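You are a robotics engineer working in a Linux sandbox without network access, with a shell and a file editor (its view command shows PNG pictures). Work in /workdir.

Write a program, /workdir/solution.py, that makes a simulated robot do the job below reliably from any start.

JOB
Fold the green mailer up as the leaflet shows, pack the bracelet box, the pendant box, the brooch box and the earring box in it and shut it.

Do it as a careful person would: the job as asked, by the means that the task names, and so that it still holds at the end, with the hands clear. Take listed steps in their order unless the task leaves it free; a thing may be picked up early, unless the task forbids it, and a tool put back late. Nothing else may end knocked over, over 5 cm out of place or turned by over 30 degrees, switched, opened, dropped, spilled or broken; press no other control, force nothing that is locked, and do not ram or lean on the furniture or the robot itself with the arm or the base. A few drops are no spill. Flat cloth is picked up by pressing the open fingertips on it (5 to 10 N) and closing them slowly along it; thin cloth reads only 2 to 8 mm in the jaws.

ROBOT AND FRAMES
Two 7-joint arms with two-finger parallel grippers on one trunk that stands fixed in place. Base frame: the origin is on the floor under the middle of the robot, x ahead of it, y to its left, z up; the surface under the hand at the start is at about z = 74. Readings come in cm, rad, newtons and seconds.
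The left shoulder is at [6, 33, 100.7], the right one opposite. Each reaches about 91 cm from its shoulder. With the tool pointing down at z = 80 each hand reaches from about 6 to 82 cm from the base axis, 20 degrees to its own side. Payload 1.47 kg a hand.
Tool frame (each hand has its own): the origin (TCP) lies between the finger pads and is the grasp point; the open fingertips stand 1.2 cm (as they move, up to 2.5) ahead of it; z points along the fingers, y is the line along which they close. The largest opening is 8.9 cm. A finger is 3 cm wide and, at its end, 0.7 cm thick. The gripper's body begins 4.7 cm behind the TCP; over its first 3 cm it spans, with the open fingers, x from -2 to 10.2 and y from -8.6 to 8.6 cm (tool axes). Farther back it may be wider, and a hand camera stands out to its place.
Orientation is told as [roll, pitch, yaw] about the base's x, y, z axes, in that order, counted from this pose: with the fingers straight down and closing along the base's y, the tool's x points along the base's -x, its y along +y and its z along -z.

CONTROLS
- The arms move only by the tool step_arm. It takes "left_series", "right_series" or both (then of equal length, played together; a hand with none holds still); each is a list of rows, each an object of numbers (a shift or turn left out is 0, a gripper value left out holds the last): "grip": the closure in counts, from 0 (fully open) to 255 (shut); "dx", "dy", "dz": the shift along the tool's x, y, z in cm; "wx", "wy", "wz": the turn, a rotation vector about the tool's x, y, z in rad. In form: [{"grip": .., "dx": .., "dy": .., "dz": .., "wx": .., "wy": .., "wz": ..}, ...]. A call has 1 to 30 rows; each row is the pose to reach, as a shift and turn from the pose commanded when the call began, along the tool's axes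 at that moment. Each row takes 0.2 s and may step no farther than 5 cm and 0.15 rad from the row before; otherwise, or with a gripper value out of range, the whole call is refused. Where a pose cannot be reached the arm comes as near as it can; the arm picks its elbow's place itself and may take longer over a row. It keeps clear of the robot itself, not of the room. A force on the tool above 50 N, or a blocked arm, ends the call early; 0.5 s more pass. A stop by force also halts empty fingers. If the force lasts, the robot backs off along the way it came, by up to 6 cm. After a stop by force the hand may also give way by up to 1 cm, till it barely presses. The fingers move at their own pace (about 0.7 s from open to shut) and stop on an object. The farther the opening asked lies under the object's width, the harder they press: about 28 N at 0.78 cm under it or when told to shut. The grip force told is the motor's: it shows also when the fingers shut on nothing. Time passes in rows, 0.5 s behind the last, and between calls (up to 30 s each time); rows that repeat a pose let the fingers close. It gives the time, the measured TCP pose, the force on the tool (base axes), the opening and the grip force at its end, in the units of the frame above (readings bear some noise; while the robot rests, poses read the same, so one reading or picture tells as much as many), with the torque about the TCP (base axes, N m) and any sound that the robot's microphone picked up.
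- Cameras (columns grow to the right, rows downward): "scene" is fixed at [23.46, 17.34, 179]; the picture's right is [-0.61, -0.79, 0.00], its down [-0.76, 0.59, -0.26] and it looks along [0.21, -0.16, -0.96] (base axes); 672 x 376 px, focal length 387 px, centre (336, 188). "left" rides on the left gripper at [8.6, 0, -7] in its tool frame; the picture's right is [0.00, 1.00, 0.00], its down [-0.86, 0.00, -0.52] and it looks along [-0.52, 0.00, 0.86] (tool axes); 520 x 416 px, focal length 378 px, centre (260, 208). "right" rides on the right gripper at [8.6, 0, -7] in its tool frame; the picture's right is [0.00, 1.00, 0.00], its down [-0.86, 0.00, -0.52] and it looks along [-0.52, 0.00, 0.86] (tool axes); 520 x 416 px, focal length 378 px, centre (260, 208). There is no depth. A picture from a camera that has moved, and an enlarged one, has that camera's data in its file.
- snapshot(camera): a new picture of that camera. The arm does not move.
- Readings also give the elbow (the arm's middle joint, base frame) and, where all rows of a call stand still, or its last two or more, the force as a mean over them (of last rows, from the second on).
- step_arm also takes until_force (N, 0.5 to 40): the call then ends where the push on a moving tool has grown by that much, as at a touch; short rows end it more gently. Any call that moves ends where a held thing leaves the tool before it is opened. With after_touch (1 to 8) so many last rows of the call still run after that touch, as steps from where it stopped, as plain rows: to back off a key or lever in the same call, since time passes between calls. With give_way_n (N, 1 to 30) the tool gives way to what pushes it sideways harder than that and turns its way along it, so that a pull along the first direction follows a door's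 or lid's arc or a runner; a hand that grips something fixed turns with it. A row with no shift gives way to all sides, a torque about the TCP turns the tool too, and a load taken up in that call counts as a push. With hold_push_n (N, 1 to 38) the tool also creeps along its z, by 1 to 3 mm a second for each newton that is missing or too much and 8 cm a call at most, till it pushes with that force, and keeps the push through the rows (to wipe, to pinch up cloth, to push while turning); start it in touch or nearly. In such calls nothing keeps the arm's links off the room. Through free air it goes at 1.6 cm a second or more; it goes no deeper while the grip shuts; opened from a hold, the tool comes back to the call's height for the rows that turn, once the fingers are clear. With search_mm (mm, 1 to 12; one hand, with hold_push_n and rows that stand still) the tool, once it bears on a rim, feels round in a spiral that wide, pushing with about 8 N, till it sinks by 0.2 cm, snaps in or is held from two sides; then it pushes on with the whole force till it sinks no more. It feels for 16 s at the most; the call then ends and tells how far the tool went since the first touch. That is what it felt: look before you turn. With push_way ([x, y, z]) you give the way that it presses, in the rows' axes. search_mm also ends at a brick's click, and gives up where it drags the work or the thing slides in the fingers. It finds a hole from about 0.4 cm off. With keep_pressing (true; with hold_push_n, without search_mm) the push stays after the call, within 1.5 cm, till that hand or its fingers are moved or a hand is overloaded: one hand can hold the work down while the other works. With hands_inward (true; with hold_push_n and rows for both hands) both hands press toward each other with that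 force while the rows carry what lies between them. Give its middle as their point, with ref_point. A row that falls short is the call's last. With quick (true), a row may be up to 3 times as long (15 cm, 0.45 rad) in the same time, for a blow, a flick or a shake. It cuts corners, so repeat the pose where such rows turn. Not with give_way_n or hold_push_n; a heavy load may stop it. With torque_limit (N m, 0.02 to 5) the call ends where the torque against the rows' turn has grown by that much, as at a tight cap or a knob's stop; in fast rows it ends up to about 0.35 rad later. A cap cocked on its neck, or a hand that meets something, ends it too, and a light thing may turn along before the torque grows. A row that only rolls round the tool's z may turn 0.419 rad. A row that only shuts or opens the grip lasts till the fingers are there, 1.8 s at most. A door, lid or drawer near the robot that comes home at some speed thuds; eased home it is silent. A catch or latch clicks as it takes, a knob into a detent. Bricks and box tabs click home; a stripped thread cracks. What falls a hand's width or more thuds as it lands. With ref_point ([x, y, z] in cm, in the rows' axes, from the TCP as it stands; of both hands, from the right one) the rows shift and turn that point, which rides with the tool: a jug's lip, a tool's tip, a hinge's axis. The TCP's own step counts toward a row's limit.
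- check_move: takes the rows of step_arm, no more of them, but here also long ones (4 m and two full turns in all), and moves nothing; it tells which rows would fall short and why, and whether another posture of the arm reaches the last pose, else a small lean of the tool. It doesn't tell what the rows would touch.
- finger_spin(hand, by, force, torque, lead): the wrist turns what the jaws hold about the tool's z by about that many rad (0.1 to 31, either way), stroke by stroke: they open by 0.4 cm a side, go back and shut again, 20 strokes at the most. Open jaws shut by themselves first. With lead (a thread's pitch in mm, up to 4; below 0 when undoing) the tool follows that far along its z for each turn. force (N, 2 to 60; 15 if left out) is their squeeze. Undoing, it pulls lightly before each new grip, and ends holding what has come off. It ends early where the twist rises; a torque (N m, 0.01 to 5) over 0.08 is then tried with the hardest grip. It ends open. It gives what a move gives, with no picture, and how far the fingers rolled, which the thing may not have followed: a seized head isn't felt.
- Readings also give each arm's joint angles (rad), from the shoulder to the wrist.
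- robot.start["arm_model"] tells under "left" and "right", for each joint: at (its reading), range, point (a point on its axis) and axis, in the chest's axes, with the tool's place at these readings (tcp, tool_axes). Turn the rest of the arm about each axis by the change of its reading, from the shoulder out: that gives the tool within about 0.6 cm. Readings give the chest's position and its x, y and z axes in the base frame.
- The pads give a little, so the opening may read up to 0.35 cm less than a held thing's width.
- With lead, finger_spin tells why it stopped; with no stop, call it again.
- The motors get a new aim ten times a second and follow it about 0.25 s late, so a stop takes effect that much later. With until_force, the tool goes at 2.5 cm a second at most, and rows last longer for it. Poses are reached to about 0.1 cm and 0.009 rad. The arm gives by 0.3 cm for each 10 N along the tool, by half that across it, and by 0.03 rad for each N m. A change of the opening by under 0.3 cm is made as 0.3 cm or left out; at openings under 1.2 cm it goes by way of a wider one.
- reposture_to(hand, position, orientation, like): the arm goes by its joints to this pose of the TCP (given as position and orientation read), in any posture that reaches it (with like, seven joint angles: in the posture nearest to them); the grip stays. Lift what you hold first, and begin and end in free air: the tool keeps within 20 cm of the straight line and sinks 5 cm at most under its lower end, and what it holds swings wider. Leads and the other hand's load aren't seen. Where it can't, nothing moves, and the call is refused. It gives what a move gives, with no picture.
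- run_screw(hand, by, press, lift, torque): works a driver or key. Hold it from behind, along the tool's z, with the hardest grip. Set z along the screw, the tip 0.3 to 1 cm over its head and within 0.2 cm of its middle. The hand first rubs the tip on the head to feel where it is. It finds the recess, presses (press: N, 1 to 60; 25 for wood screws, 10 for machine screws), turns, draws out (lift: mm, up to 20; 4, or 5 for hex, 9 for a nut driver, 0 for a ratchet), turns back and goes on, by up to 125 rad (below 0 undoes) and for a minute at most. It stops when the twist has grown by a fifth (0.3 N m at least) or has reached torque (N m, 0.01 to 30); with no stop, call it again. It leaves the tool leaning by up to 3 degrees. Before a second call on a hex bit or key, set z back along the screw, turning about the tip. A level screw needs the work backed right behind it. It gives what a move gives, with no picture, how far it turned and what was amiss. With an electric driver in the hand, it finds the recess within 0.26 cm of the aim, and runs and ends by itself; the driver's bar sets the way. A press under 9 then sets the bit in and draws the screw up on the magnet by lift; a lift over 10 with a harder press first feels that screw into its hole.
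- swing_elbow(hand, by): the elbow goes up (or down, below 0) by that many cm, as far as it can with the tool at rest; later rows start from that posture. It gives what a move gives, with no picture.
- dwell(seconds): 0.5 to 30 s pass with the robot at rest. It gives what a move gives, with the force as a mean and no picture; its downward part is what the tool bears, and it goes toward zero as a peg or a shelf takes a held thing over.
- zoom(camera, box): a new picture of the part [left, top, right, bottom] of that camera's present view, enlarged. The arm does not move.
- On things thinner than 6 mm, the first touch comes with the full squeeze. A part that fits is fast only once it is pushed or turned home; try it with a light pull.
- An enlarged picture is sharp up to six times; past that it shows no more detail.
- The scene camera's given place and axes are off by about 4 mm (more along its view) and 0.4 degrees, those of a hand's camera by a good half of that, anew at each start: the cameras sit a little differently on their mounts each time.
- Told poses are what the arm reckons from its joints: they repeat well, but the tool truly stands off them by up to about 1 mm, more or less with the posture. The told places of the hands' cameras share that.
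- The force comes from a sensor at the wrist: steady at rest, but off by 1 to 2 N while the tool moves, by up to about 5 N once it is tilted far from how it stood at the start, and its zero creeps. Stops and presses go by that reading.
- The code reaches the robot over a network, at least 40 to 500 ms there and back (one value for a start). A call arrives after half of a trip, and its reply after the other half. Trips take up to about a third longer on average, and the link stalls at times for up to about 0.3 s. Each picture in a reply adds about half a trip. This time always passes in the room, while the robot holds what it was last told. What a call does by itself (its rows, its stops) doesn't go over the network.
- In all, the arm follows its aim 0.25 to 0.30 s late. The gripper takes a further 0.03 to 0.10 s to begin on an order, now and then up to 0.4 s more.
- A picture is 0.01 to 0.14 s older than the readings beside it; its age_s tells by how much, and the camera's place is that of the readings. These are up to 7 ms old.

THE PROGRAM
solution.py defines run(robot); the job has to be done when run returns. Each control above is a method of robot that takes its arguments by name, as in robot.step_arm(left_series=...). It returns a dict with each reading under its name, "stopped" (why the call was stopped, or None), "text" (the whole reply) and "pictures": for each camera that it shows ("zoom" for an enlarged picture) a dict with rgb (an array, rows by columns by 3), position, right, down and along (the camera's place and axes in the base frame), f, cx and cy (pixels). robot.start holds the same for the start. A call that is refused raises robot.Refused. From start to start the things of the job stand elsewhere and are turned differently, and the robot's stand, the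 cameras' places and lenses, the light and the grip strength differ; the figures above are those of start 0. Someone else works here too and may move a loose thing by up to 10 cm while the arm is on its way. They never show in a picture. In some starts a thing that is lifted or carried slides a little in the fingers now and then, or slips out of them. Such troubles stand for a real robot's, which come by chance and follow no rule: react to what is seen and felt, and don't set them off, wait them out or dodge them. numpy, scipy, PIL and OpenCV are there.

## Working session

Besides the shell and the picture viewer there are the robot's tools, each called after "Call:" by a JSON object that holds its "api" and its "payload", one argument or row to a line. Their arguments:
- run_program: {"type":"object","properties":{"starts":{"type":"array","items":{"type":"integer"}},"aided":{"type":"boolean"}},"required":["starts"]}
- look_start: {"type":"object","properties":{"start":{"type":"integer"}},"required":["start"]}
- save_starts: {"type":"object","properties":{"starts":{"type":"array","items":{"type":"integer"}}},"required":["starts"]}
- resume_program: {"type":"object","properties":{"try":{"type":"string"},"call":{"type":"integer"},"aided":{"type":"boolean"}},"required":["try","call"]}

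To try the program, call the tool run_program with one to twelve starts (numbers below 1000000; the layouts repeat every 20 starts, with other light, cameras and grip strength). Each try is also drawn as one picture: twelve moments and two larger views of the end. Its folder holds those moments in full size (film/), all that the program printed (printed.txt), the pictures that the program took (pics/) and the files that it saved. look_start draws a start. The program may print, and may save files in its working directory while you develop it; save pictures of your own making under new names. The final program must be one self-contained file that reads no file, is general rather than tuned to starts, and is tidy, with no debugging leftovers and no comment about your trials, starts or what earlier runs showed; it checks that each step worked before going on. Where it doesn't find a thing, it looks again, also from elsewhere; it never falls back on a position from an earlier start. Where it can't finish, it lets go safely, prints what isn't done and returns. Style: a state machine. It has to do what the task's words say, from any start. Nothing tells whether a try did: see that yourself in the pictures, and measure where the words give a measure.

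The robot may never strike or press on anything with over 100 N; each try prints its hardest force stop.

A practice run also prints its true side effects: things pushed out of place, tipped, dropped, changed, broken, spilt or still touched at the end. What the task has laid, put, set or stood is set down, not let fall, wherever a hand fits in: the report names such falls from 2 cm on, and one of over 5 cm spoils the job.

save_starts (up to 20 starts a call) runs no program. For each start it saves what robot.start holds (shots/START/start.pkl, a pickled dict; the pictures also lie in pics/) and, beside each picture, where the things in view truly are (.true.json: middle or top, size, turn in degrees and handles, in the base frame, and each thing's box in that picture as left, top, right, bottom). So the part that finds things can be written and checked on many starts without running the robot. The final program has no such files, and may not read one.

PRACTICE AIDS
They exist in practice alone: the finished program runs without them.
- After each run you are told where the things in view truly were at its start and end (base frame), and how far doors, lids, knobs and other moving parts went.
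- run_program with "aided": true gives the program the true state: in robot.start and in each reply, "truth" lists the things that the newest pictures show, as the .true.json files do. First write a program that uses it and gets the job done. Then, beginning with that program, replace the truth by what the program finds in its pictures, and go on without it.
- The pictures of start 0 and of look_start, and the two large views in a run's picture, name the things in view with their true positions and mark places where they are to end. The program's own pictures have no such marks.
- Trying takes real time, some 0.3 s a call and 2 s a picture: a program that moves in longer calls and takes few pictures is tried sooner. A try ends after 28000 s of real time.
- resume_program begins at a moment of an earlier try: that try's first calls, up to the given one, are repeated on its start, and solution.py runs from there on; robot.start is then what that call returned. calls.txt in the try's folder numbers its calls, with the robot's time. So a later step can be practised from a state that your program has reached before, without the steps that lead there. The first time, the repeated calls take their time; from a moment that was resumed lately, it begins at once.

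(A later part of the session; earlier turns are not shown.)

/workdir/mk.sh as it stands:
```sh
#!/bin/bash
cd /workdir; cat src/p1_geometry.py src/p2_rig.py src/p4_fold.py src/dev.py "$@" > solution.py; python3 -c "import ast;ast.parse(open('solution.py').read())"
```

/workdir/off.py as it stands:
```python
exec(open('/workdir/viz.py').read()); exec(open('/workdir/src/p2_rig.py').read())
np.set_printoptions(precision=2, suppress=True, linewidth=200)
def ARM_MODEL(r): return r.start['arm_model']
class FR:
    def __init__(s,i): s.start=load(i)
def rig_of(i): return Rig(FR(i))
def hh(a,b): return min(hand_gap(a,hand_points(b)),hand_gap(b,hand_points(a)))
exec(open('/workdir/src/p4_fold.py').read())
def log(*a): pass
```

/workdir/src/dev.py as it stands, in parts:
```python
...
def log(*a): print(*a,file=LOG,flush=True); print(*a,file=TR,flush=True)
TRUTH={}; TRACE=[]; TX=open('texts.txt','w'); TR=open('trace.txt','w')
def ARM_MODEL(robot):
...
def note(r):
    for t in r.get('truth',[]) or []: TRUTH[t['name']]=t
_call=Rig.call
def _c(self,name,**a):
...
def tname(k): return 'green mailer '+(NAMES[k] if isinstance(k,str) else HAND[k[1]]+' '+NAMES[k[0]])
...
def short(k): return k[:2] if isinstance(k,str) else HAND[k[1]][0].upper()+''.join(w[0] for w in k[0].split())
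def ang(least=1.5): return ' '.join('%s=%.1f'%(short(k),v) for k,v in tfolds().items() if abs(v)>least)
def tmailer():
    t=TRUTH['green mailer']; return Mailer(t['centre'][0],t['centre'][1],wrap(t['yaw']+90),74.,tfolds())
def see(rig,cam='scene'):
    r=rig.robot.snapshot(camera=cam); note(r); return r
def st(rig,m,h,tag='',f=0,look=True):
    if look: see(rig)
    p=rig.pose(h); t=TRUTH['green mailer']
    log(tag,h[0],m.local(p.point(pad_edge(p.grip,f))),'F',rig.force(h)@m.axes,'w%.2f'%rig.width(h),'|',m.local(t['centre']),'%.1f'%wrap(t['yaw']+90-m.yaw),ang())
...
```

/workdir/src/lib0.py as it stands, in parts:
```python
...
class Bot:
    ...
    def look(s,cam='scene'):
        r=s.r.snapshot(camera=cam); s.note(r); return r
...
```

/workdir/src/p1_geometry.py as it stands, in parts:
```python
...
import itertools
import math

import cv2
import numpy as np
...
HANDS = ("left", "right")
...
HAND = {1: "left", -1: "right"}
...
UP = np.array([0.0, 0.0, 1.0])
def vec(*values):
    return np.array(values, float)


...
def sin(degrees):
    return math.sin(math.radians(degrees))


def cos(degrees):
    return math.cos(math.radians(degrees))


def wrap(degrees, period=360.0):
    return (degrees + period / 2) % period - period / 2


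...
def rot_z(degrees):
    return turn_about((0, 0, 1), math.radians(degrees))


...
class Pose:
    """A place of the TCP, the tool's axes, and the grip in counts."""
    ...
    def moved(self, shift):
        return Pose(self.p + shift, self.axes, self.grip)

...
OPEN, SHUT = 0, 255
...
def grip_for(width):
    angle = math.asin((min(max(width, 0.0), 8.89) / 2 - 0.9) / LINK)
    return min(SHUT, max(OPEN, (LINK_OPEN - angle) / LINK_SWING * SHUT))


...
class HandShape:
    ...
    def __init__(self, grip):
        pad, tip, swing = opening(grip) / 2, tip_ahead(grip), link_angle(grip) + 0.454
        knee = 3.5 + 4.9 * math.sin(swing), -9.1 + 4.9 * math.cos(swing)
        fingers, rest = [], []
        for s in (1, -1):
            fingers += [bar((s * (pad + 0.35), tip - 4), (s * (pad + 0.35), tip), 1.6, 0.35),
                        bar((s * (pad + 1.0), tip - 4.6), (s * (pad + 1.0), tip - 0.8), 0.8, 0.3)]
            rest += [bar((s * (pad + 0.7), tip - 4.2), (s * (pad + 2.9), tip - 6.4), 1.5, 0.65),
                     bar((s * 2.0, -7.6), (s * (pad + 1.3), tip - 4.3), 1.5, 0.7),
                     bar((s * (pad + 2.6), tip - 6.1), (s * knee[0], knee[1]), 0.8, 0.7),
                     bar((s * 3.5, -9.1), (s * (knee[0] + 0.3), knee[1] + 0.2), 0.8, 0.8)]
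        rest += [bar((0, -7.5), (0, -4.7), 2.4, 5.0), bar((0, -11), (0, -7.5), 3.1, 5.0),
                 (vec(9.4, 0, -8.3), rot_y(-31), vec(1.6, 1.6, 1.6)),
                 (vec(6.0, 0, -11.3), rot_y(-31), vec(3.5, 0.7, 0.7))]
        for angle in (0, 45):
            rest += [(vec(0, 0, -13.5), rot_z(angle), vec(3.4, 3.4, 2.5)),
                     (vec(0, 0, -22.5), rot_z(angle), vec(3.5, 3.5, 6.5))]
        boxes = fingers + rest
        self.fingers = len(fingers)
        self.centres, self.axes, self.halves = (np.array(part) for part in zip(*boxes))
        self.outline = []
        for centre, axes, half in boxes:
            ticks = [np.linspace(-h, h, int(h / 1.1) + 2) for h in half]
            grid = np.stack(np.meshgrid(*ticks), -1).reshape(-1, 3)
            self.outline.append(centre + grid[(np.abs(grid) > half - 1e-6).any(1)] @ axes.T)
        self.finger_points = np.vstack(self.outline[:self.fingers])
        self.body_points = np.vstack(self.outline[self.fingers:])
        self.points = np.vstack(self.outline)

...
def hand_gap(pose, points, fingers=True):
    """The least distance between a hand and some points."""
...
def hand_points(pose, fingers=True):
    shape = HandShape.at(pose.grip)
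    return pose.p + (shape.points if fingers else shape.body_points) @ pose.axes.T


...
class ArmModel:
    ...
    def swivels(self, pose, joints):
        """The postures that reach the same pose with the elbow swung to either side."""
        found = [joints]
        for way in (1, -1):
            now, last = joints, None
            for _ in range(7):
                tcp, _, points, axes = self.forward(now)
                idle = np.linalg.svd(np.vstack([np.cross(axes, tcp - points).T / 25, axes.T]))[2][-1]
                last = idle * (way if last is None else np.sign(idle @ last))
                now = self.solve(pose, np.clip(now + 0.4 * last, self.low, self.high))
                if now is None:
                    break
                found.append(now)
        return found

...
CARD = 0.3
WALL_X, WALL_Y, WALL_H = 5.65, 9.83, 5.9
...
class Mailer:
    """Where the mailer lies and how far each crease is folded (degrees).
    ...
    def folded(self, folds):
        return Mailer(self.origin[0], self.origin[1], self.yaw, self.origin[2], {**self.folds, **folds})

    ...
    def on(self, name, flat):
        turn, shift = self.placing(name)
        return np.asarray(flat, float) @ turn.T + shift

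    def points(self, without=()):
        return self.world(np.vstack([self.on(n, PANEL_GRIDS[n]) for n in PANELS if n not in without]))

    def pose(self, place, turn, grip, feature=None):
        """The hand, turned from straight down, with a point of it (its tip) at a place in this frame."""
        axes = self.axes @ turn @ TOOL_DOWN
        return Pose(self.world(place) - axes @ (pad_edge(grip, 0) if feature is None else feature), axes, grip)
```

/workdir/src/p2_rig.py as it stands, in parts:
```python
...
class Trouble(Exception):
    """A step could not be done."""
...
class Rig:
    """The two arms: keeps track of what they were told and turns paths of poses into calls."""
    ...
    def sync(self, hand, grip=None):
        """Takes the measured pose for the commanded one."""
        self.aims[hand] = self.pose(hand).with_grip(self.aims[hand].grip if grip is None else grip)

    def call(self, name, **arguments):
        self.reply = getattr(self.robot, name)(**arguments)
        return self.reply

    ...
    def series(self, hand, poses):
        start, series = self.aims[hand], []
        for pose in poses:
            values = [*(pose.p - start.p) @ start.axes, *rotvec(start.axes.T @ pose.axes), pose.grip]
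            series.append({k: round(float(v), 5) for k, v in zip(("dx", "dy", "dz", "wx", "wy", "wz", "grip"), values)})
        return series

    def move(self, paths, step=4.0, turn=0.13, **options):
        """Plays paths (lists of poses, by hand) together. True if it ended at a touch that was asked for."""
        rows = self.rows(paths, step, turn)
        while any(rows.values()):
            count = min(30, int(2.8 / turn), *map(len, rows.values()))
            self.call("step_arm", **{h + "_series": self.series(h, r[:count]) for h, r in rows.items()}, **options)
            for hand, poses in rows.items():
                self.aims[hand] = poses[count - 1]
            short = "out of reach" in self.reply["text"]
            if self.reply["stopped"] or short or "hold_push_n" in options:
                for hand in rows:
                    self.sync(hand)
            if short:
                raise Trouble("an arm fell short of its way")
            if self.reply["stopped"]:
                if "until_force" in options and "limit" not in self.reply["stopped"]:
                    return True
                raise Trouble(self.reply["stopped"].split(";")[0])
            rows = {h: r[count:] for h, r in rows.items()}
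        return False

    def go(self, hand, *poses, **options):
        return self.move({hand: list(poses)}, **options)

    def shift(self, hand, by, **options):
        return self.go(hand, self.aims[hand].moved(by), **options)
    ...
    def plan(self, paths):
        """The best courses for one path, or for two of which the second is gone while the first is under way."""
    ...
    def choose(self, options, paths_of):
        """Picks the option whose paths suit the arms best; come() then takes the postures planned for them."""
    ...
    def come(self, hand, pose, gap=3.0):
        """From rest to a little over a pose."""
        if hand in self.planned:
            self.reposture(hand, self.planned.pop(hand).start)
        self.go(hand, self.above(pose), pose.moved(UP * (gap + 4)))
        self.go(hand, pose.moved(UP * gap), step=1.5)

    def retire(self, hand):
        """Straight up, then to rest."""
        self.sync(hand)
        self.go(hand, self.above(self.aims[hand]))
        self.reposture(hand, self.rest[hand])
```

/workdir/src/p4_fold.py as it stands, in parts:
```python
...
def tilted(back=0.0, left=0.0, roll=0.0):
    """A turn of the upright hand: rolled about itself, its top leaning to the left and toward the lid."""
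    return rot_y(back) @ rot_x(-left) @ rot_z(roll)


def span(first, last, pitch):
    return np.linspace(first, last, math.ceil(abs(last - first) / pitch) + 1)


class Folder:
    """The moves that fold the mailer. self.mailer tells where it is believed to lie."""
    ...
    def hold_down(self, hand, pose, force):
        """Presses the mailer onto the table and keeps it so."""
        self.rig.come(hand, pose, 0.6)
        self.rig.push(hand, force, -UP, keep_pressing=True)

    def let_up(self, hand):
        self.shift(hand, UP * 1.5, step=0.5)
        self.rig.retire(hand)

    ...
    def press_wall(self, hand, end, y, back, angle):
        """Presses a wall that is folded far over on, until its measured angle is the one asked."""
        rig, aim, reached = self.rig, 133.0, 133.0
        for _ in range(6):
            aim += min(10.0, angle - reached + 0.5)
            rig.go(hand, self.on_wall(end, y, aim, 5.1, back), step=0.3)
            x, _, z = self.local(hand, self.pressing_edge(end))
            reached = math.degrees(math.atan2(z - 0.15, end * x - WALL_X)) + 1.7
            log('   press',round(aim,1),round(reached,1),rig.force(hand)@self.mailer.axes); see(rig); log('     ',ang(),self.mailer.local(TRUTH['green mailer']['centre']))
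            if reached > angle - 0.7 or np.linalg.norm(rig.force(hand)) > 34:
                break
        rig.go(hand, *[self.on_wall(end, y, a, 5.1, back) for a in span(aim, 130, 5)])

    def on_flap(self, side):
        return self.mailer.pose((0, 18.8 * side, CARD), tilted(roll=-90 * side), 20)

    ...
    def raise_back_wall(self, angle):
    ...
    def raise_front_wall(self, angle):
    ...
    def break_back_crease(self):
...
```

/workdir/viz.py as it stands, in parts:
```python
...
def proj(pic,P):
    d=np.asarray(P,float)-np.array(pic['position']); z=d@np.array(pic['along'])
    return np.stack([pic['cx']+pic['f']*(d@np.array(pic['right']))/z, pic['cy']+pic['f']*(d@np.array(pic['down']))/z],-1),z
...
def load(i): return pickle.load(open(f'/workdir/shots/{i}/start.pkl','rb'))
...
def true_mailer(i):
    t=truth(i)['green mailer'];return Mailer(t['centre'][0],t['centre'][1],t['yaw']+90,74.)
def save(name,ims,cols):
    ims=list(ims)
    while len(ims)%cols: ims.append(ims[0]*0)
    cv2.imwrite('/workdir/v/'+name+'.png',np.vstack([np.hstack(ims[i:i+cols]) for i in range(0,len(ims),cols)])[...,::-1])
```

Call:
{"api": "run_program", "payload": {
  "starts": [13]
}}

```text
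start 13: the program ran to its end; ended at 20 s after 11 calls; force stops 0; side effects: none; picture: runs/029_start13/film.png
truly, at the start (base frame, cm): green mailer middle [43.3, -3.0, 74.1], turned -85.0 degrees; bracelet box middle [55.6, 29.5, 74.8], turned 41.0 degrees; green mailer inside top [43.7, -3.0, 74.3], turned -85.0 degrees; pendant box middle [77.2, -25.9, 74.8], turned 49.0 degrees; brooch box middle [50.8, -37.5, 74.8], turned -171.0 degrees; earring box middle [34.5, 28.8, 74.8], turned -2.0 degrees; green mailer left inner wall middle [41.5, 16.2, 74.1], turned to 0.0 degrees (shut 90.0, open 0.0); green mailer left wall top middle [41.8, 13.0, 74.1], turned to 0.0 degrees (shut 90.0, open 0.0); green mailer right wall top middle [44.8, -19.0, 74.1], turned to 0.0 degrees (shut 90.0, open 0.0); green mailer right outer wall middle [44.5, -15.7, 74.1], turned to -0.0 degrees (shut 90.0, open 0.0); green mailer right inner wall middle [45.1, -22.2, 74.1], turned to 0.0 degrees (shut 90.0, open 0.0); green mailer left back ear middle [50.6, 9.7, 74.1], turned to 0.0 degrees (shut 90.0, open 0.0); green mailer right front ear middle [36.0, -15.7, 74.1], turned to -0.0 degrees (shut 90.0, open 0.0); green mailer left outer wall middle [42.1, 9.7, 74.1], turned to -0.0 degrees (shut 90.0, open 0.0); green mailer right back ear middle [52.9, -14.1, 74.1], turned to 0.0 degrees (shut 90.0, open 0.0); green mailer left lid wing middle [59.3, 9.4, 74.1], turned to 0.0 degrees (shut 90.0, open 0.0)
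truly, at the end (base frame, cm): green mailer middle [43.3, -3.0, 74.1], turned -85.0 degrees; bracelet box middle [55.6, 29.5, 74.8], turned 41.0 degrees; green mailer inside top [43.7, -3.0, 74.3], turned -85.0 degrees; pendant box middle [77.2, -25.9, 74.8], turned 49.0 degrees; brooch box middle [50.8, -37.5, 74.8], turned -171.0 degrees; earring box middle [34.5, 28.8, 74.8], turned -2.0 degrees; green mailer right inner wall middle [45.1, -22.2, 74.1], turned to 0.0 degrees (shut 90.0, open 0.0); green mailer right wall top middle [44.8, -19.0, 74.1], turned to 0.0 degrees (shut 90.0, open 0.0); green mailer right outer wall middle [44.5, -15.7, 74.1], turned to -0.0 degrees (shut 90.0, open 0.0); green mailer right front ear middle [36.0, -15.7, 74.1], turned to -0.0 degrees (shut 90.0, open 0.0); green mailer right back ear middle [52.9, -14.1, 74.1], turned to 0.0 degrees (shut 90.0, open 0.0); green mailer front wall middle [34.8, -3.8, 74.1], turned to 0.0 degrees (shut 90.0, open 0.0); green mailer right lid wing middle [61.4, -12.2, 74.1], turned to 0.0 degrees (shut 90.0, open 0.0); green mailer left wall top middle [41.8, 13.0, 74.1], turned to 0.0 degrees (shut 90.0, open 0.0); green mailer left inner wall middle [41.5, 16.2, 74.1], turned to 0.0 degrees (shut 90.0, open 0.0); green mailer back wall middle [51.9, -2.2, 74.1], turned to -0.0 degrees (shut 90.0, open 0.0)
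truly, parts that move: green mailer left inner wall turns from 90 (shut) to 0 (open) degrees: 0 at the start, 0 to 0 on the way, 0 at the end; green mailer left wall top turns from 90 (shut) to 0 (open) degrees: 0 at the start, 0 to 0 on the way, 0 at the end; green mailer right wall top turns from 90 (shut) to 0 (open) degrees: 0 at the start, 0 to 0 on the way, 0 at the end; green mailer right outer wall turns from 90 (shut) to 0 (open) degrees: -0 at the start, -0 to -0 on the way, -0 at the end; green mailer right inner wall turns from 90 (shut) to 0 (open) degrees: 0 at the start, 0 to 0 on the way, 0 at the end; green mailer left back ear turns from 90 (shut) to 0 (open) degrees: 0 at the start, 0 to 0 on the way, 0 at the end; green mailer right front ear turns from 90 (shut) to 0 (open) degrees: -0 at the start, -0 to -0 on the way, -0 at the end; green mailer left outer wall turns from 90 (shut) to 0 (open) degrees: -0 at the start, -0 to -0 on the way, -0 at the end
```

```bash
cd /workdir; d=$(ls -d runs/*|tail -1); cat $d/log.txt; cat > /tmp/a.py <<E
exec(open('/workdir/off.py').read())
ims=[]
for pic,p,ax,g in pickle.load(open('$d/look.pkl','rb')):
    pic={k:np.array(v) if isinstance(v,list) else v for k,v in pic.items()}
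    im=cv2.resize(pic['rgb'],None,fx=1.4,fy=1.4); pose=Pose(p,ax,g)
    u,_=proj(pic,hand_points(pose))
    for q in u*1.4: cv2.circle(im,(int(q[0]),int(q[1])),1,(255,0,0),-1)
    ims.append(im)
save('a',ims,2)
E
python3 /tmp/a.py
```

```text
[ 0.   -1.    0.06]
  option 0 1.06
```

View /workdir/v/a.png

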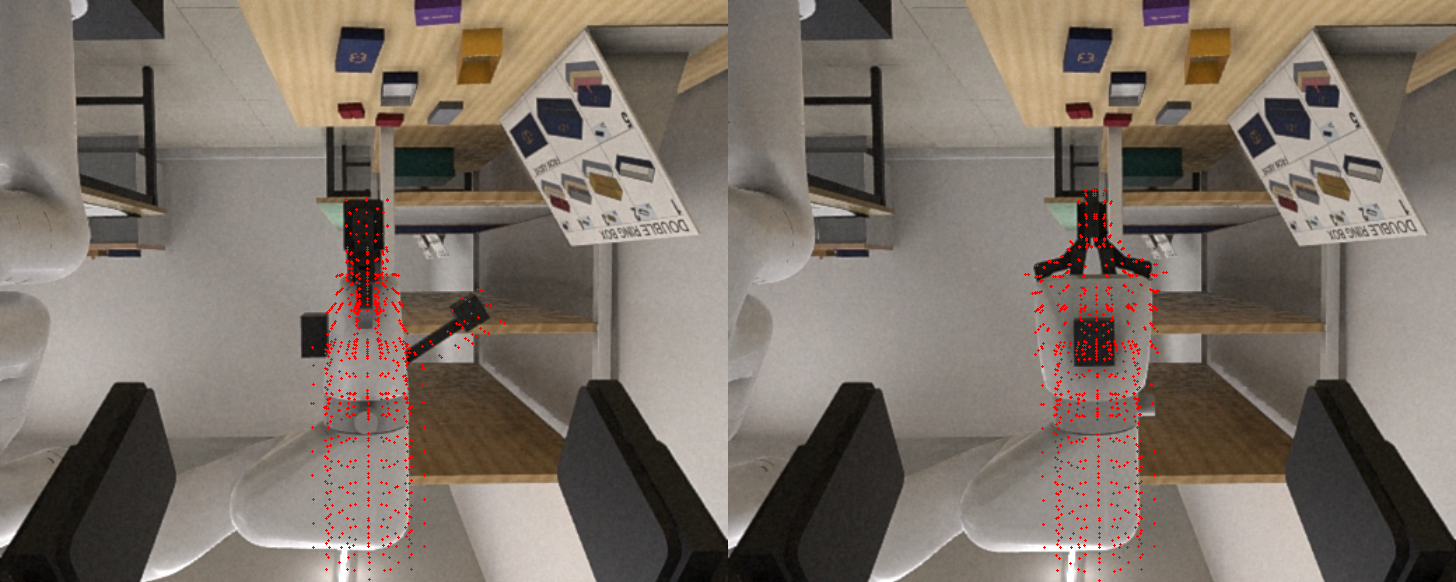

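```bash
cd /workdir; python3 - <<'E'
s=open('src/p1_geometry.py').read()
s=s.replace('''                 (vec(9.4, 0, -8.3)''','''                 (vec(-4.4, 0, -9.7), np.eye(3), vec(1.2, 1.6, 1.9)),
                 (vec(9.4, 0, -8.3)''')
open('src/p1_geometry.py','w').write(s)
s=open('src/p2_rig.py').read()
i=s.index("    def move(self"); j=s.index("    def go(self")
s=s[:i]+'''    def move(self, paths, step=4.0, turn=0.13, **options):
        """Plays paths (lists of poses, by hand) together. True if it ended at a touch that was asked for."""
        rows = self.rows(paths, step, turn)
        while any(rows.values()):
            count = min(30, int(2.8 / turn), *map(len, rows.values()))
            self.call("step_arm", **{h + "_series": self.series(h, r[:count]) for h, r in rows.items()}, **options)
            stop, short = self.reply["stopped"], "out of reach" in self.reply["text"]
            if stop and "left the tool" in stop:
                count = min(count, int(re.search(r"row (\\d+)", stop).group(1)))
            for hand, poses in rows.items():
                self.aims[hand] = poses[count - 1]
                if stop or short or "hold_push_n" in options:
                    self.sync(hand)
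            if short:
                raise Trouble("an arm fell short of its way")
            rows = {h: r[count:] for h, r in rows.items()}
            if stop and "left the tool" in stop:
                rows = self.rows(rows, step, turn)
            elif stop and "until_force" in options and "limit" not in stop:
                return True
            elif stop:
                raise Trouble(stop.split(";")[0])
        return False

'''+s[j:]
open('src/p2_rig.py','w').write(s)
s=open('src/p1_geometry.py').read()
s=s.replace("import math\n","import math\nimport re\n")
open('src/p1_geometry.py','w').write(s)
s=open('src/p4_fold.py').read()
s=s.replace("(0, 18.8 * side, CARD), tilted(roll=-90 * side), 20)","(0, 18.3 * side, CARD + 0.3), tilted(0, 14 * side, -90 * side), 20)")
s=s.replace("+ 1.7\n","- 1.5\n").replace("for _ in range(6):\n            aim","for _ in range(7):\n            aim")
open('src/p4_fold.py','w').write(s)
E
cat > src/e6.py <<'E'
STAGE=1
def run(robot):
    note(robot.start); rig=Rig(robot); f=Folder(rig); TRACE.append(f); see(rig); m=f.mailer=tmailer()
    try:
        if STAGE<=0:
            for h in HANDS: rig.retire(h)
            x,y=m.origin[:2]; f.goal=Mailer(min(x,max(x-5,38)),y*.5,0,74)
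            f.break_back_crease(); f.mailer=tmailer()
        f.raise_back_wall(151); st(rig,f.mailer,'left','end'); f.mailer=tmailer()
        f.raise_front_wall(151); st(rig,f.mailer,'left','end')
    except Trouble as t: log('TROUBLE',t)
E
./mk.sh src/e6.py; grep -n snapshot runs/028_start13/calls.txt | head -8
```

```text
1:1 0.1 s snapshot
16:16 31.0 s snapshot
18:18 32.5 s snapshot
25:25 46.7 s snapshot
29:29 51.4 s snapshot
33:33 56.4 s snapshot
41:41 71.6 s snapshot
50:50 87.5 s snapshot
```

Call:
{"api": "resume_program", "payload": {
  "try": "runs/028_start13",
  "call": 41,
  "aided": true
}}

```text
start 13: the program ran to its end; ended at 89 s after 9 calls; force stops 1, the hardest at 56 N; side effects: mailer right inner is still touched; mailer flap is still touched; picture: runs/030_start13/film.png
truly, at the start (base frame, cm): green mailer middle [43.3, -3.0, 74.1], turned -85.0 degrees; bracelet box middle [55.6, 29.5, 74.8], turned 41.0 degrees; green mailer inside top [43.7, -3.0, 74.3], turned -85.0 degrees; pendant box middle [77.2, -25.9, 74.8], turned 49.0 degrees; brooch box middle [50.8, -37.5, 74.8], turned -171.0 degrees; earring box middle [34.5, 28.8, 74.8], turned -2.0 degrees; green mailer left inner wall middle [41.5, 16.2, 74.1], turned to 0.0 degrees (shut 90.0, open 0.0); green mailer left wall top middle [41.8, 13.0, 74.1], turned to 0.0 degrees (shut 90.0, open 0.0); green mailer right wall top middle [44.8, -19.0, 74.1], turned to 0.0 degrees (shut 90.0, open 0.0); green mailer right outer wall middle [44.5, -15.7, 74.1], turned to -0.0 degrees (shut 90.0, open 0.0); green mailer right inner wall middle [45.1, -22.2, 74.1], turned to 0.0 degrees (shut 90.0, open 0.0); green mailer left back ear middle [50.6,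 9.7, 74.1], turned to 0.0 degrees (shut 90.0, open 0.0); green mailer right front ear middle [36.0, -15.7, 74.1], turned to -0.0 degrees (shut 90.0, open 0.0); green mailer left outer wall middle [42.1, 9.7, 74.1], turned to -0.0 degrees (shut 90.0, open 0.0); green mailer right back ear middle [52.9, -14.1, 74.1], turned to 0.0 degrees (shut 90.0, open 0.0); green mailer left lid wing middle [59.3, 9.4, 74.1], turned to 0.0 degrees (shut 90.0, open 0.0)
truly, at the end (base frame, cm): green mailer middle [38.8, -1.3, 74.2], turned -89.0 degrees; bracelet box middle [55.6, 29.5, 74.8], turned 41.0 degrees; green mailer inside top [39.2, -1.3, 74.3], turned -89.0 degrees; pendant box middle [77.2, -25.9, 74.8], turned 49.0 degrees; brooch box middle [50.8, -37.5, 74.8], turned -171.0 degrees; earring box middle [34.5, 28.8, 74.8], turned -2.0 degrees; green mailer right inner wall middle [39.0, -20.6, 74.1], turned to 0.2 degrees (shut 90.0, open 0.0); green mailer right wall top middle [39.0, -17.4, 74.1], turned to -0.1 degrees (shut 90.0, open 0.0); green mailer right outer wall middle [38.9, -14.1, 74.2], turned to 0.0 degrees (shut 90.0, open 0.0); green mailer tuck flap middle [63.4, -1.0, 78.4], turned to -0.0 degrees (shut 90.0, open 0.0); green mailer right back ear middle [47.3, -13.2, 74.9], turned to 0.0 degrees (shut 90.0, open 0.0); green mailer right front ear middle [31.0, -13.4, 75.8], turned to -0.0 degrees (shut 90.0, open 0.0); green mailer lid middle [55.5, -1.1, 76.8], turned to -3.5 degrees (shut 90.0, open 0.0); mailer leaflet middle [85.7, 1.7, 87.3], turned -88.0 degrees; green mailer right lid wing middle [55.7, -12.0, 76.8], turned to 0.0 degrees (shut 90.0, open 0.0); green mailer left lid wing middle [55.4, 9.8, 76.8], turned to 0.1 degrees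 (shut 90.0, open 0.0)
truly, parts that move: green mailer left inner wall turns from 90 (shut) to 0 (open) degrees: 0 at the start, 0 to 0 on the way, -0 at the end; green mailer left wall top turns from 90 (shut) to 0 (open) degrees: 0 at the start, 0 to 0 on the way, -0 at the end; green mailer right wall top turns from 90 (shut) to 0 (open) degrees: 0 at the start, -0.2 to 0 on the way, -0.1 at the end; green mailer right outer wall turns from 90 (shut) to 0 (open) degrees: -0 at the start, -0 to 3.5 on the way, 0 at the end; green mailer right inner wall turns from 90 (shut) to 0 (open) degrees: 0 at the start, 0 to 0.2 on the way, 0.2 at the end; green mailer left back ear turns from 90 (shut) to 0 (open) degrees: 0 at the start, -1.9 to 0.1 on the way, 0.1 at the end; green mailer right front ear turns from 90 (shut) to 0 (open) degrees: -0 at the start, -0 to -0 on the way, -0 at the end; green mailer left outer wall turns from 90 (shut) to 0 (open) degrees: -0 at the start, -0 to 3.4 on the way, 0.5 at the end
```

```bash
cd /workdir; d=$(ls -d runs/*|tail -1); cat $d/log.txt
```

```text
  option (1, -1, 0) -inf
  option (-1, 1, 0) -inf
  option (1, 1, 0) -inf
  option (-1, -1, 0) -inf
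  option (1, -1, 20) 1.14
   STOP step_arm stopped in row 2 (left hand): the force on the tool passed its limit at 56 N (the readings are from after the 
TROUBLE stopped in row 2 (left hand): the force on the tool passed its limit at 56 N (the readings are from after the stop)
```

```bash
cd /workdir; python3 -c "
import json,glob
for f in sorted(glob.glob('runs/030_start13/pics/*true*'))[:3]: print(f)
"; ls runs/030_start13/pics; cat runs/030_start13/trace.txt | head -20; python3 - <<'E'
import json
t=json.load(open('/workdir/shots/13/pics/000_scene.true.json'))
print(len(t['things']),[x['name'] for x in t['things']])
E
```

```text
054_scene.json
054_scene.png
055_scene.json
055_scene.png
  option (1, -1, 0) -inf
  option (-1, 1, 0) -inf
  option (1, 1, 0) -inf
  option (-1, -1, 0) -inf
  option (1, -1, 20) 1.14
      reposture_to r 0 [ -0.05 -18.    24.56] F [-0.7  0.1  0.1] w0.00 {}
      step_arm r 7 [  0.18 -18.32   5.18] F [-0.9  0.5 -0.5] w8.16 {}
      step_arm r 3 [  0.21 -18.34   1.24] F [-0.3  0.2  0. ] w8.16 {}
      step_arm r 8 [  0.37 -18.33   0.55] F [-6.9  0.5 30.4] w8.80 {'hold_push_n': np.int64(33), 'push_way': array([ 0.24, -0.  ,  0.97])}
      reposture_to l 0 [30.04 -1.88 25.1 ] F [ 0.8 -0.2  0.1] w6.43 {}
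      step_arm l 7 [30.13 -1.91  3.6 ] F [ 0.6 -0.1  0.3] w0.00 {}
      step_arm l 3 [30.59 -1.6   0.48] F [2.7 4.  8.9] w0.00 {}
      step_arm l 2 [30.81 -1.66  0.51] F [-0.8  1.4  3.7] w0.00 {}
   STOP step_arm stopped in row 2 (left hand): the force on the tool passed its limit at 56 N (the readings are from after the 
TROUBLE stopped in row 2 (left hand): the force on the tool passed its limit at 56 N (the readings are from after the stop)
16 ['green mailer', 'bracelet box', 'green mailer inside', 'pendant box', 'brooch box', 'earring box', 'green mailer left inner wall', 'green mailer left wall top', 'green mailer right wall top', 'green mailer right outer wall', 'green mailer right inner wall', 'green mailer left back ear', 'green mailer right front ear', 'green mailer left outer wall', 'green mailer right back ear', 'green mailer left lid wing']
```

```bash
cd /workdir; cat > src/e7.py <<'E'
def run(robot):
    rig=Rig(robot)
    for c in ('scene','scene','left','right'):
        r=robot.snapshot(camera=c); log(c,len(r['truth']),[t['name'].replace('green mailer','') for t in r['truth']])
    for box in ([200,50,450,300],[300,100,400,200]):
        r=robot.zoom(camera='scene',box=box); log(len(r['truth']),[t['name'].replace('green mailer','') for t in r['truth']])
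    log(r['truth'][-1])
E
./mk.sh src/e7.py
```

```text
(no output)
```

Call:
{"api": "resume_program", "payload": {
  "try": "runs/028_start13",
  "call": 41,
  "aided": true
}}

```text
start 13: the program ran to its end; ended at 72 s after 6 calls; force stops 0; side effects: none; picture: runs/031_start13/film.png
truly, at the start (base frame, cm): green mailer middle [43.3, -3.0, 74.1], turned -85.0 degrees; bracelet box middle [55.6, 29.5, 74.8], turned 41.0 degrees; green mailer inside top [43.7, -3.0, 74.3], turned -85.0 degrees; pendant box middle [77.2, -25.9, 74.8], turned 49.0 degrees; brooch box middle [50.8, -37.5, 74.8], turned -171.0 degrees; earring box middle [34.5, 28.8, 74.8], turned -2.0 degrees; green mailer left inner wall middle [41.5, 16.2, 74.1], turned to 0.0 degrees (shut 90.0, open 0.0); green mailer left wall top middle [41.8, 13.0, 74.1], turned to 0.0 degrees (shut 90.0, open 0.0); green mailer right wall top middle [44.8, -19.0, 74.1], turned to 0.0 degrees (shut 90.0, open 0.0); green mailer right outer wall middle [44.5, -15.7, 74.1], turned to -0.0 degrees (shut 90.0, open 0.0); green mailer right inner wall middle [45.1, -22.2, 74.1], turned to 0.0 degrees (shut 90.0, open 0.0); green mailer left back ear middle [50.6, 9.7, 74.1], turned to 0.0 degrees (shut 90.0, open 0.0); green mailer right front ear middle [36.0, -15.7, 74.1], turned to -0.0 degrees (shut 90.0, open 0.0); green mailer left outer wall middle [42.1, 9.7, 74.1], turned to -0.0 degrees (shut 90.0, open 0.0); green mailer right back ear middle [52.9, -14.1, 74.1], turned to 0.0 degrees (shut 90.0, open 0.0); green mailer left lid wing middle [59.3, 9.4, 74.1], turned to 0.0 degrees (shut 90.0, open 0.0)
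truly, at the end (base frame, cm): green mailer middle [39.1, -1.3, 74.1], turned -90.0 degrees; bracelet box middle [55.6, 29.5, 74.8], turned 41.0 degrees; green mailer inside top [39.5, -1.3, 74.3], turned -90.0 degrees; pendant box middle [77.2, -25.9, 74.8], turned 49.0 degrees; brooch box middle [50.8, -37.5, 74.8], turned -171.0 degrees; earring box middle [34.5, 28.8, 74.8], turned -2.0 degrees; green mailer right inner wall middle [39.0, -20.6, 74.2], turned to -0.0 degrees (shut 90.0, open 0.0); green mailer left inner wall middle [39.1, 18.0, 74.2], turned to -0.0 degrees (shut 90.0, open 0.0); green mailer right wall top middle [39.0, -17.4, 74.2], turned to -0.0 degrees (shut 90.0, open 0.0); green mailer left wall top middle [39.1, 14.8, 74.2], turned to -0.0 degrees (shut 90.0, open 0.0); green mailer right front ear middle [31.1, -13.3, 75.8], turned to -0.0 degrees (shut 90.0, open 0.0); green mailer right outer wall middle [39.0, -14.1, 74.2], turned to 0.5 degrees (shut 90.0, open 0.0); ring box lid middle [41.5, -49.5, 74.8], turned -97.0 degrees; green mailer right back ear middle [47.1, -13.3, 75.5], turned to 0.0 degrees (shut 90.0, open 0.0); green mailer right lid wing middle [54.7, -12.2, 79.7], turned to 0.0 degrees (shut 90.0, open 0.0); green mailer left front ear middle [31.2, 10.7, 75.8], turned to -0.0 degrees (shut 90.0, open 0.0)
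truly, parts that move: green mailer left inner wall turns from 90 (shut) to 0 (open) degrees: 0 at the start, 0 to 0 on the way, -0 at the end; green mailer left wall top turns from 90 (shut) to 0 (open) degrees: 0 at the start, 0 to 0 on the way, -0 at the end; green mailer right wall top turns from 90 (shut) to 0 (open) degrees: 0 at the start, 0 to 0 on the way, -0 at the end; green mailer right outer wall turns from 90 (shut) to 0 (open) degrees: -0 at the start, -0 to 0.5 on the way, 0.5 at the end; green mailer right inner wall turns from 90 (shut) to 0 (open) degrees: 0 at the start, 0 to 0 on the way, -0 at the end; green mailer left back ear turns from 90 (shut) to 0 (open) degrees: 0 at the start, 0 to 0 on the way, 0 at the end; green mailer right front ear turns from 90 (shut) to 0 (open) degrees: -0 at the start, -0 to -0 on the way, -0 at the end; green mailer left outer wall turns from 90 (shut) to 0 (open) degrees: -0 at the start, -0 to -0 on the way, -0 at the end
```

```bash
cd /workdir; d=$(ls -d runs/*|tail -1); cat $d/log.txt
```

```text
scene 16 ['', 'bracelet box', ' inside', 'pendant box', 'brooch box', 'earring box', ' right inner wall', ' left inner wall', ' right wall top', ' left wall top', ' right front ear', ' right outer wall', 'ring box lid', ' right back ear', ' right lid wing', ' left front ear']
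scene 16 ['', 'bracelet box', ' inside', 'pendant box', 'brooch box', 'earring box', ' right inner wall', ' left inner wall', ' right wall top', ' left wall top', ' right front ear', ' right outer wall', 'ring box lid', ' right back ear', ' right lid wing', ' left front ear']
left 16 ['', 'bracelet box', ' inside', 'pendant box', 'brooch box', 'earring box', ' right inner wall', ' left inner wall', ' right wall top', ' left wall top', ' right front ear', ' right outer wall', 'ring box lid', ' right back ear', ' right lid wing', ' left front ear']
right 16 ['', 'bracelet box', ' inside', 'pendant box', 'brooch box', 'earring box', ' right inner wall', ' left inner wall', ' right wall top', ' left wall top', ' right front ear', ' right outer wall', 'ring box lid', ' right back ear', ' right lid wing', ' left front ear']
16 ['', 'bracelet box', ' inside', 'pendant box', 'brooch box', 'earring box', ' right inner wall', ' left inner wall', ' right wall top', ' left wall top', ' right front ear', ' right outer wall', 'ring box lid', ' right back ear', ' right lid wing', ' left front ear']
16 ['', 'bracelet box', ' inside', 'pendant box', 'brooch box', 'earring box', ' right inner wall', ' left inner wall', ' right wall top', ' left wall top', ' right front ear', ' right outer wall', 'ring box lid', ' right back ear', ' right lid wing', ' left front ear']
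{'name': 'green mailer left front ear', 'centre': [31.2, 10.7, 75.8], 'handles': [[31.5, 12.7, 75.6]], 'moves': 'turns', 'axis': [0.81, 0.0, -0.58], 'pivot': [31.0, 8.2, 75.9], 'now': -0.0, 'shut_open': [90.0, 0.0]}
```

```bash
cd /workdir; python3 - <<'E'
s=open('src/dev.py').read()
s=s.replace('''    for t in r.get('truth',[]) or []: TRUTH[t['name']]=t
''','''    new={t['name']:t for t in r.get('truth',[]) or []}
    TRUTH.update(new)
    if 'green mailer' not in new: return
    FRESH.clear(); FRESH.update(new)
    ax=rot_z(new['green mailer']['yaw']+90); c=np.array(new['green mailer']['centre'])
    flat=c[2]<74.35
    def put(k,v):
        if tname(k) not in new and flat: TRUTH[tname(k)]={'now':v}; FRESH.add(tname(k))
    def up(k,end):
        a=np.array(new[tname(k)]['axis'])@ax*k[1]*end; return math.degrees(math.atan2(a[2],end*a[0]))
    for s in (1,-1):
        for w,end in (('front',-1),('back',1)):
            if tname((w+' ear',s)) in new: put(w,up((w+' ear',s),end))
        if tname(('top',s)) in new:
            p=(np.array(new[tname(('top',s))]['pivot'])-c)@ax; put(('outer',s),math.degrees(math.atan2(p[2],s*p[1]-9.83)))
    for s in (1,-1):
        if tname(('wing',s)) in new and tname('back') in TRUTH: put('lid',wrap(up(('wing',s),1)-TRUTH[tname('back')]['now']))
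''')
s=s.replace("TRUTH={};","TRUTH={}; FRESH=set();")
s=s.replace("'%s=%.1f'%(short(k),v)","'%s%s%.1f'%(short(k),'=' if tname(k) in FRESH else '~',v)")
open('src/dev.py','w').write(s)
E
./mk.sh src/e6.py
```

```text
(no output)
```

Call:
{"api": "resume_program", "payload": {
  "try": "runs/028_start13",
  "call": 41,
  "aided": true
}}

```text
start 13: the program ran to its end; ended at 161 s after 66 calls; force stops 0; side effects: none; picture: runs/032_start13/film.png
truly, at the start (base frame, cm): green mailer middle [43.3, -3.0, 74.1], turned -85.0 degrees; bracelet box middle [55.6, 29.5, 74.8], turned 41.0 degrees; green mailer inside top [43.7, -3.0, 74.3], turned -85.0 degrees; pendant box middle [77.2, -25.9, 74.8], turned 49.0 degrees; brooch box middle [50.8, -37.5, 74.8], turned -171.0 degrees; earring box middle [34.5, 28.8, 74.8], turned -2.0 degrees; green mailer left inner wall middle [41.5, 16.2, 74.1], turned to 0.0 degrees (shut 90.0, open 0.0); green mailer left wall top middle [41.8, 13.0, 74.1], turned to 0.0 degrees (shut 90.0, open 0.0); green mailer right wall top middle [44.8, -19.0, 74.1], turned to 0.0 degrees (shut 90.0, open 0.0); green mailer right outer wall middle [44.5, -15.7, 74.1], turned to -0.0 degrees (shut 90.0, open 0.0); green mailer right inner wall middle [45.1, -22.2, 74.1], turned to 0.0 degrees (shut 90.0, open 0.0); green mailer left back ear middle [50.6, 9.7, 74.1], turned to 0.0 degrees (shut 90.0, open 0.0); green mailer right front ear middle [36.0, -15.7, 74.1], turned to -0.0 degrees (shut 90.0, open 0.0); green mailer left outer wall middle [42.1, 9.7, 74.1], turned to -0.0 degrees (shut 90.0, open 0.0); green mailer right back ear middle [52.9, -14.1, 74.1], turned to 0.0 degrees (shut 90.0, open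 0.0); green mailer left lid wing middle [59.3, 9.4, 74.1], turned to 0.0 degrees (shut 90.0, open 0.0)
truly, at the end (base frame, cm): green mailer middle [40.0, -1.4, 74.1], turned -92.0 degrees; bracelet box middle [55.6, 29.5, 74.8], turned 41.0 degrees; green mailer inside top [40.4, -1.4, 74.3], turned -92.0 degrees; pendant box middle [77.2, -25.9, 74.8], turned 49.0 degrees; brooch box middle [50.8, -37.5, 74.8], turned -171.0 degrees; earring box middle [34.5, 28.8, 74.8], turned -2.0 degrees; green mailer right lid wing middle [45.9, -12.4, 85.6], turned to 0.0 degrees (shut 90.0, open 0.0); green mailer left lid wing middle [46.5, 9.3, 85.6], turned to 0.1 degrees (shut 90.0, open 0.0); green mailer right inner wall middle [39.5, -20.7, 74.2], turned to 0.1 degrees (shut 90.0, open 0.0); green mailer left inner wall middle [40.5, 17.9, 74.2], turned to -0.0 degrees (shut 90.0, open 0.0); green mailer right wall top middle [39.5, -17.5, 74.2], turned to -0.2 degrees (shut 90.0, open 0.0); green mailer right front ear middle [33.3, -13.1, 76.9], turned to -10.3 degrees (shut 90.0, open 0.0); green mailer tuck flap middle [46.5, -1.6, 93.6], turned to 1.1 degrees (shut 90.0, open 0.0); green mailer right back ear middle [46.2, -13.4, 76.9], turned to -17.4 degrees (shut 90.0, open 0.0); green mailer left wall top middle [40.4, 14.7, 74.2], turned to 0.0 degrees (shut 90.0, open 0.0); green mailer left front ear middle [33.9, 10.7, 76.9], turned to -10.3 degrees (shut 90.0, open 0.0)
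truly, parts that move: green mailer left inner wall turns from 90 (shut) to 0 (open) degrees: 0 at the start, 0 to 0 on the way, -0 at the end; green mailer left wall top turns from 90 (shut) to 0 (open) degrees: 0 at the start, 0 to 0 on the way, 0 at the end; green mailer right wall top turns from 90 (shut) to 0 (open) degrees: 0 at the start, -0.3 to 0 on the way, -0.2 at the end; green mailer right outer wall turns from 90 (shut) to 0 (open) degrees: -0 at the start, -0 to 0.5 on the way, 0 at the end; green mailer right inner wall turns from 90 (shut) to 0 (open) degrees: 0 at the start, 0 to 0.3 on the way, 0.1 at the end; green mailer left back ear turns from 90 (shut) to 0 (open) degrees: 0 at the start, -34.6 to 0 on the way, -34.6 at the end; green mailer right front ear turns from 90 (shut) to 0 (open) degrees: -0 at the start, -25.7 to -0 on the way, -10.3 at the end; green mailer left outer wall turns from 90 (shut) to 0 (open) degrees: -0 at the start, -0 to -0 on the way, -0 at the end
```

```bash
cd /workdir; d=$(ls -d runs/*|tail -1); cat $d/log.txt
```

```text
  option (1, -1, 0) 1.12
hook l [27.13 -1.98  8.25] F [-0.4 -0.4  0. ] w0.00 | [0.  0.  0.2] 0.0 fr=35.6 ba=29.4
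o1 l [19.22 -1.92 16.81] F [1.2 0.1 0.2] w0.00 | [0.  0.  0.2] 0.0 fr=35.6 ba=53.9 li=4.7
over l [-6.88 -2.01 14.57] F [ 0.3 -0.5  0.8] w0.00 | [0.  0.  0.2] 0.0 fr=35.6 ba=126.0 li=8.5 tu=2.3
down l [ 3.01 -1.93  4.05] F [ 0.5 -0.8  2.6] w0.00 | [0.  0.  0.2] 0.0 fr=35.6 ba=129.2
   press 143.0 135.2 [2.1 1.1 5. ]
      fr=35.6 ba=135.9 [0.  0.  0.2]
   press 153.0 139.9 [ 2.5  2.6 11.9]
      fr=35.6 ba=139.9 Rbe=-5.8 [0.  0.  0.1]
   press 163.0 144.0 [ 2.4  3.9 18.9]
      fr=35.6 ba=143.8 Lbe=-13.7 Rbe=-13.7 [0.  0.  0.1]
   press 170.5 147.6 [ 2.9  5.  24.2]
      fr=35.6 ba=147.1 Lbe=-22.3 Rbe=-22.3 [0.  0.  0.1]
   press 174.4 149.7 [ 3.6  4.3 26.1]
      fr=35.6 ba=149.4 Lbe=-28.8 Rbe=-28.8 [0.  0.  0.1]
   press 176.2 151.0 [ 1.6  4.5 28.8]
      fr=35.6 ba=150.9 Lbe=-34.6 Rbe=-34.6 [0.  0.  0.1]
BACK l [-1.12 32.32 26.54] F [-0.2  0.3  0.2] w0.00 | [-0.1  0.   0.2] 0.0 fr=35.5 ba=87.1 Lbe~-34.6 Rbe=-17.4
   STOP step_arm stopped in row 3 (right hand): the held thing left the tool; the commanded pose is now the measured one
end l [-1.09 32.3  26.54] F [-0.2  0.1  0.1] w0.00 | [0.  0.  0.1] 0.0 fr=35.6 ba=86.6 Lbe~-34.6 Rbe=-17.4
  option (1, -1) 0.29
  option (-1, 1) 0.07
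  option (1, 1) 1.16
over l [-2.91 -3.47  3.93] F [-2.4  1.5  0.4] w0.00 | [0.9 0.  0.2] -2.0 fr=122.7 ba=86.5 Lbe~-34.6 Rbe=-17.4
   press 143.0 138.7 [-1.3  0.9  2.1]
      fr=133.6 ba=86.5 Lbe~-34.6 Rbe=-17.4 [0.9 0.  0.2]
   press 153.0 144.0 [-4.5  3.6  9.7]
      fr=139.9 ba=86.5 Lfe=-5.6 Lbe~-34.6 Rfe=-5.6 Rbe=-17.4 [0.9 0.  0.2]
   press 160.5 148.2 [-7.5  6.4 16.4]
      fr=144.3 ba=86.5 Lfe=-14.1 Lbe~-34.6 Rfe=-14.1 Rbe=-17.4 [0.9 0.  0.1]
   press 163.8 150.1 [-8.   7.4 18.6]
      fr=146.6 ba=86.5 Lfe=-20.2 Lbe~-34.6 Rfe=-20.2 Rbe=-17.4 [0.9 0.  0.1]
   press 165.2 151.4 [-7.4  8.7 19.9]
      fr=148.4 ba=86.5 Lfe=-25.7 Lbe~-34.6 Rfe=-25.7 Rbe=-17.4 [0.9 0.  0.1]
FRONT l [-1.05 32.2  26.52] F [-0.2  0.2 -0.1] w0.00 | [0.9 0.  0.2] -2.0 fr=83.9 ba=86.5 Lfe~-10.3 Lbe~-34.6 Rfe=-10.3 Rbe=-17.4
   STOP step_arm stopped in row 3 (right hand): the held thing left the tool; the commanded pose is now the measured one
end l [-1.02 32.19 26.51] F [0.  0.2 0. ] w0.00 | [ 0.9 -0.1  0.1] -2.0 fr=83.7 ba=86.6 Lfe=-10.3 Lbe~-34.6 Rfe=-10.3 Rbe=-17.4
```

```bash
cd /workdir; cat >> src/p4_fold.py <<'E'

    # The ears are pushed at their feet, where the push does not bend the wall that they hang on.

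    def on_base(self, y, side, width):
        """The hand of one side with its fingertips on the base."""
        grip = grip_for(width)
        return self.mailer.pose((-0.9, y, CARD + 0.1), tilted(-4, 6 * side), grip)

    def ear_path(self, end, side, angle=150.0):
        def at(a):
            radius = np.interp(a, (30, 90), (4.2, 4.8)) if a <= 90 else 1.9 / sin(a)
            x = WALL_X - radius * sin(a) + 0.15 * cos(a) + (1.45 if a <= 90 else -1.45)
            y = 9.49 + radius * cos(a) + 0.15 * sin(a) + 0.33
            back = np.interp(a, (60, 140), (0, -12)) if end > 0 else 0
            return self.mailer.pose((end * x, side * y, 1.15 - back / 40), tilted(back, 50 * side), SHUT)
        outward = self.mailer.axes[:, 1] * side
        return [at(-40).moved(outward * 4), at(-40)] + [at(a) for a in (*span(-25, 90, 12), *span(110, angle, 10))]

    def fold_ears(self, side):
        rig, hand = self.rig, HAND[side]
        hold, paths = self.on_base(0.5 * side, -side, 4.0), [self.ear_path(end, side) for end in (-1, 1)]
        rig.choose([0], lambda _: {HAND[-side]: [hold], hand: paths[0][::5] + paths[1][::5]})
        self.hold_down(HAND[-side], hold, 30)
        rig.come(hand, paths[0][0])
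        for path in paths:
            outward = self.mailer.axes[:, 1] * side
            rig.go(hand, path[0].moved(UP * 2), *path[:8], step=1.5); st(rig,self.mailer,hand,'e1')
            rig.go(hand, *path[8:13], step=1.5); st(rig,self.mailer,hand,'e2')
            rig.go(hand, *path[13:], step=1.0); st(rig,self.mailer,hand,'e3')
            rig.go(hand, path[12], path[12].moved(outward * 8 + UP * 2), step=2.0); st(rig,self.mailer,hand,'e4')
        rig.retire(hand)
        self.let_up(HAND[-side])
E
cat > /tmp/a.py <<'E'
exec(open('/workdir/off.py').read())
rig=rig_of(13); f=Folder(rig); m=f.mailer=Mailer(40,-1.4,-2,74,{'front':85,'back':87,**{(k,s):-15 for k in('front ear','back ear') for s in(1,-1)}})
for s in (1,):
    hold=f.on_base(.5*s,-s,4.0); print('hold',hand_gap(hold,m.points(without=['base'])))
    for e,n in((-1,'front ear'),(1,'back ear')):
        P=f.ear_path(e,s); print(len(P))
        print([round(hand_gap(p,m.points(without=[(n,s),'base',('outer',s),('top',s),('inner',s)])),1) for p in P])
        print([round(hand_points(p)[:,2].min()-74,2) for p in P]); print([round(hh(p,hold),1) for p in P])
        m=f.mailer=m.folded({(n,s):90})
for i in range(20):
    m=true_mailer(i); x,y=m.origin[:2]; f.mailer=Mailer(min(x,max(x-5,38)),y*.5,0,74)
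    print(i,f.mailer.origin[:2],[round(rig.plan({HAND[-s]:[f.on_base(.5*s,-s,4)],HAND[s]:f.ear_path(-1,s)[::5]+f.ear_path(1,s)[::5]})[0],2) for s in(1,-1)],[round(rig.plan({HAND[-s]:[f.on_base(.5*s,-s,4)]})[0],2) for s in(1,-1)])
E
python3 /tmp/a.py 2>&1 | sed 's/np.float64//g'
```

```text
hold 2.215950417199306
18
[4.0, (3.9), (3.9), (3.9), (4.0), (3.9), (3.7), (3.4), (3.0), (2.5), (2.1), (1.9), (1.9), (1.8), (1.9), (1.9), (1.9), (1.9)]
[(0.55), (0.55), (0.55), (0.55), (0.55), (0.55), (0.55), (0.55), (0.55), (0.55), (0.55), (0.55), (0.55), (0.55), (0.55), (0.55), (0.55), (0.55)]
[4.0, 4.0, 4.0, 4.0, 4.0, 4.0, 4.0, 4.0, 4.0, 4.0, 4.0, 4.0, 4.0, (3.6), (3.2), (2.7), (2.0), (1.0)]
18
[4.0, (2.4), (2.5), (2.1), (1.9), (1.9), (1.7), (1.5), (1.6), (1.7), (1.3), (1.7), (1.2), (1.1), (1.0), (0.9), (0.8), (0.4)]
[(0.55), (0.55), (0.55), (0.55), (0.55), (0.55), (0.55), (0.55), (0.55), (0.55), (0.55), (0.54), (0.54), (0.53), (0.53), (0.53), (0.53), (0.53)]
[4.0, 4.0, 4.0, 4.0, 4.0, 4.0, 4.0, 4.0, 4.0, 4.0, 4.0, 4.0, 4.0, (3.8), (3.3), (2.8), (2.1), (1.1)]
0 [35.7  0.8] [(0.13), (0.14)] [(1.08), (1.08)]
1 [36.1   4.75] [(-0.17), (-0.14)] [(1.07), (1.08)]
2 [34.1  -6.25] [-inf, (-0.79)] [(1.08), (1.07)]
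3 [35.1  -4.25] [(-0.15), (-0.39)] [(1.08), (1.07)]
4 [31.3 -3.8] [-inf, (-1.28)] [(1.08), (1.07)]
5 [38.   -1.25] [(0.31), (0.52)] [(1.08), (1.07)]
6 [38.    1.15] [(0.52), (0.32)] [(1.07), (1.08)]
7 [37.6 -7.4] [(-0.25), (0.15)] [(1.08), (1.07)]
8 [39.8   3.85] [(0.65), (0.28)] [(1.07), (1.08)]
9 [38.   -3.25] [(0.15), (0.45)] [(1.08), (1.07)]
10 [36.4  1.7] [(0.21), (0.14)] [(1.07), (1.08)]
11 [38.   4.7] [(0.33), (0.0)] [(1.07), (1.08)]
12 [40.5  -4.15] [(0.34), (1.0)] [(1.08), (1.07)]
13 [38.3 -1.5] [(0.31), (0.57)] [(1.08), (1.07)]
14 [34.7 -4.6] [-inf, (-0.52)] [(1.08), (1.07)]
15 [51.6   2.15] [(1.16), (1.16)] [(1.06), (1.07)]
16 [38.  -2.2] [(0.22), (0.55)] [(1.08), (1.07)]
17 [38.1  -3.15] [(0.17), (0.48)] [(1.08), (1.07)]
18 [38.   1.3] [(0.53), (0.3)] [(1.07), (1.08)]
19 [38.    2.15] [(0.52), (0.22)] [(1.07), (1.08)]
```

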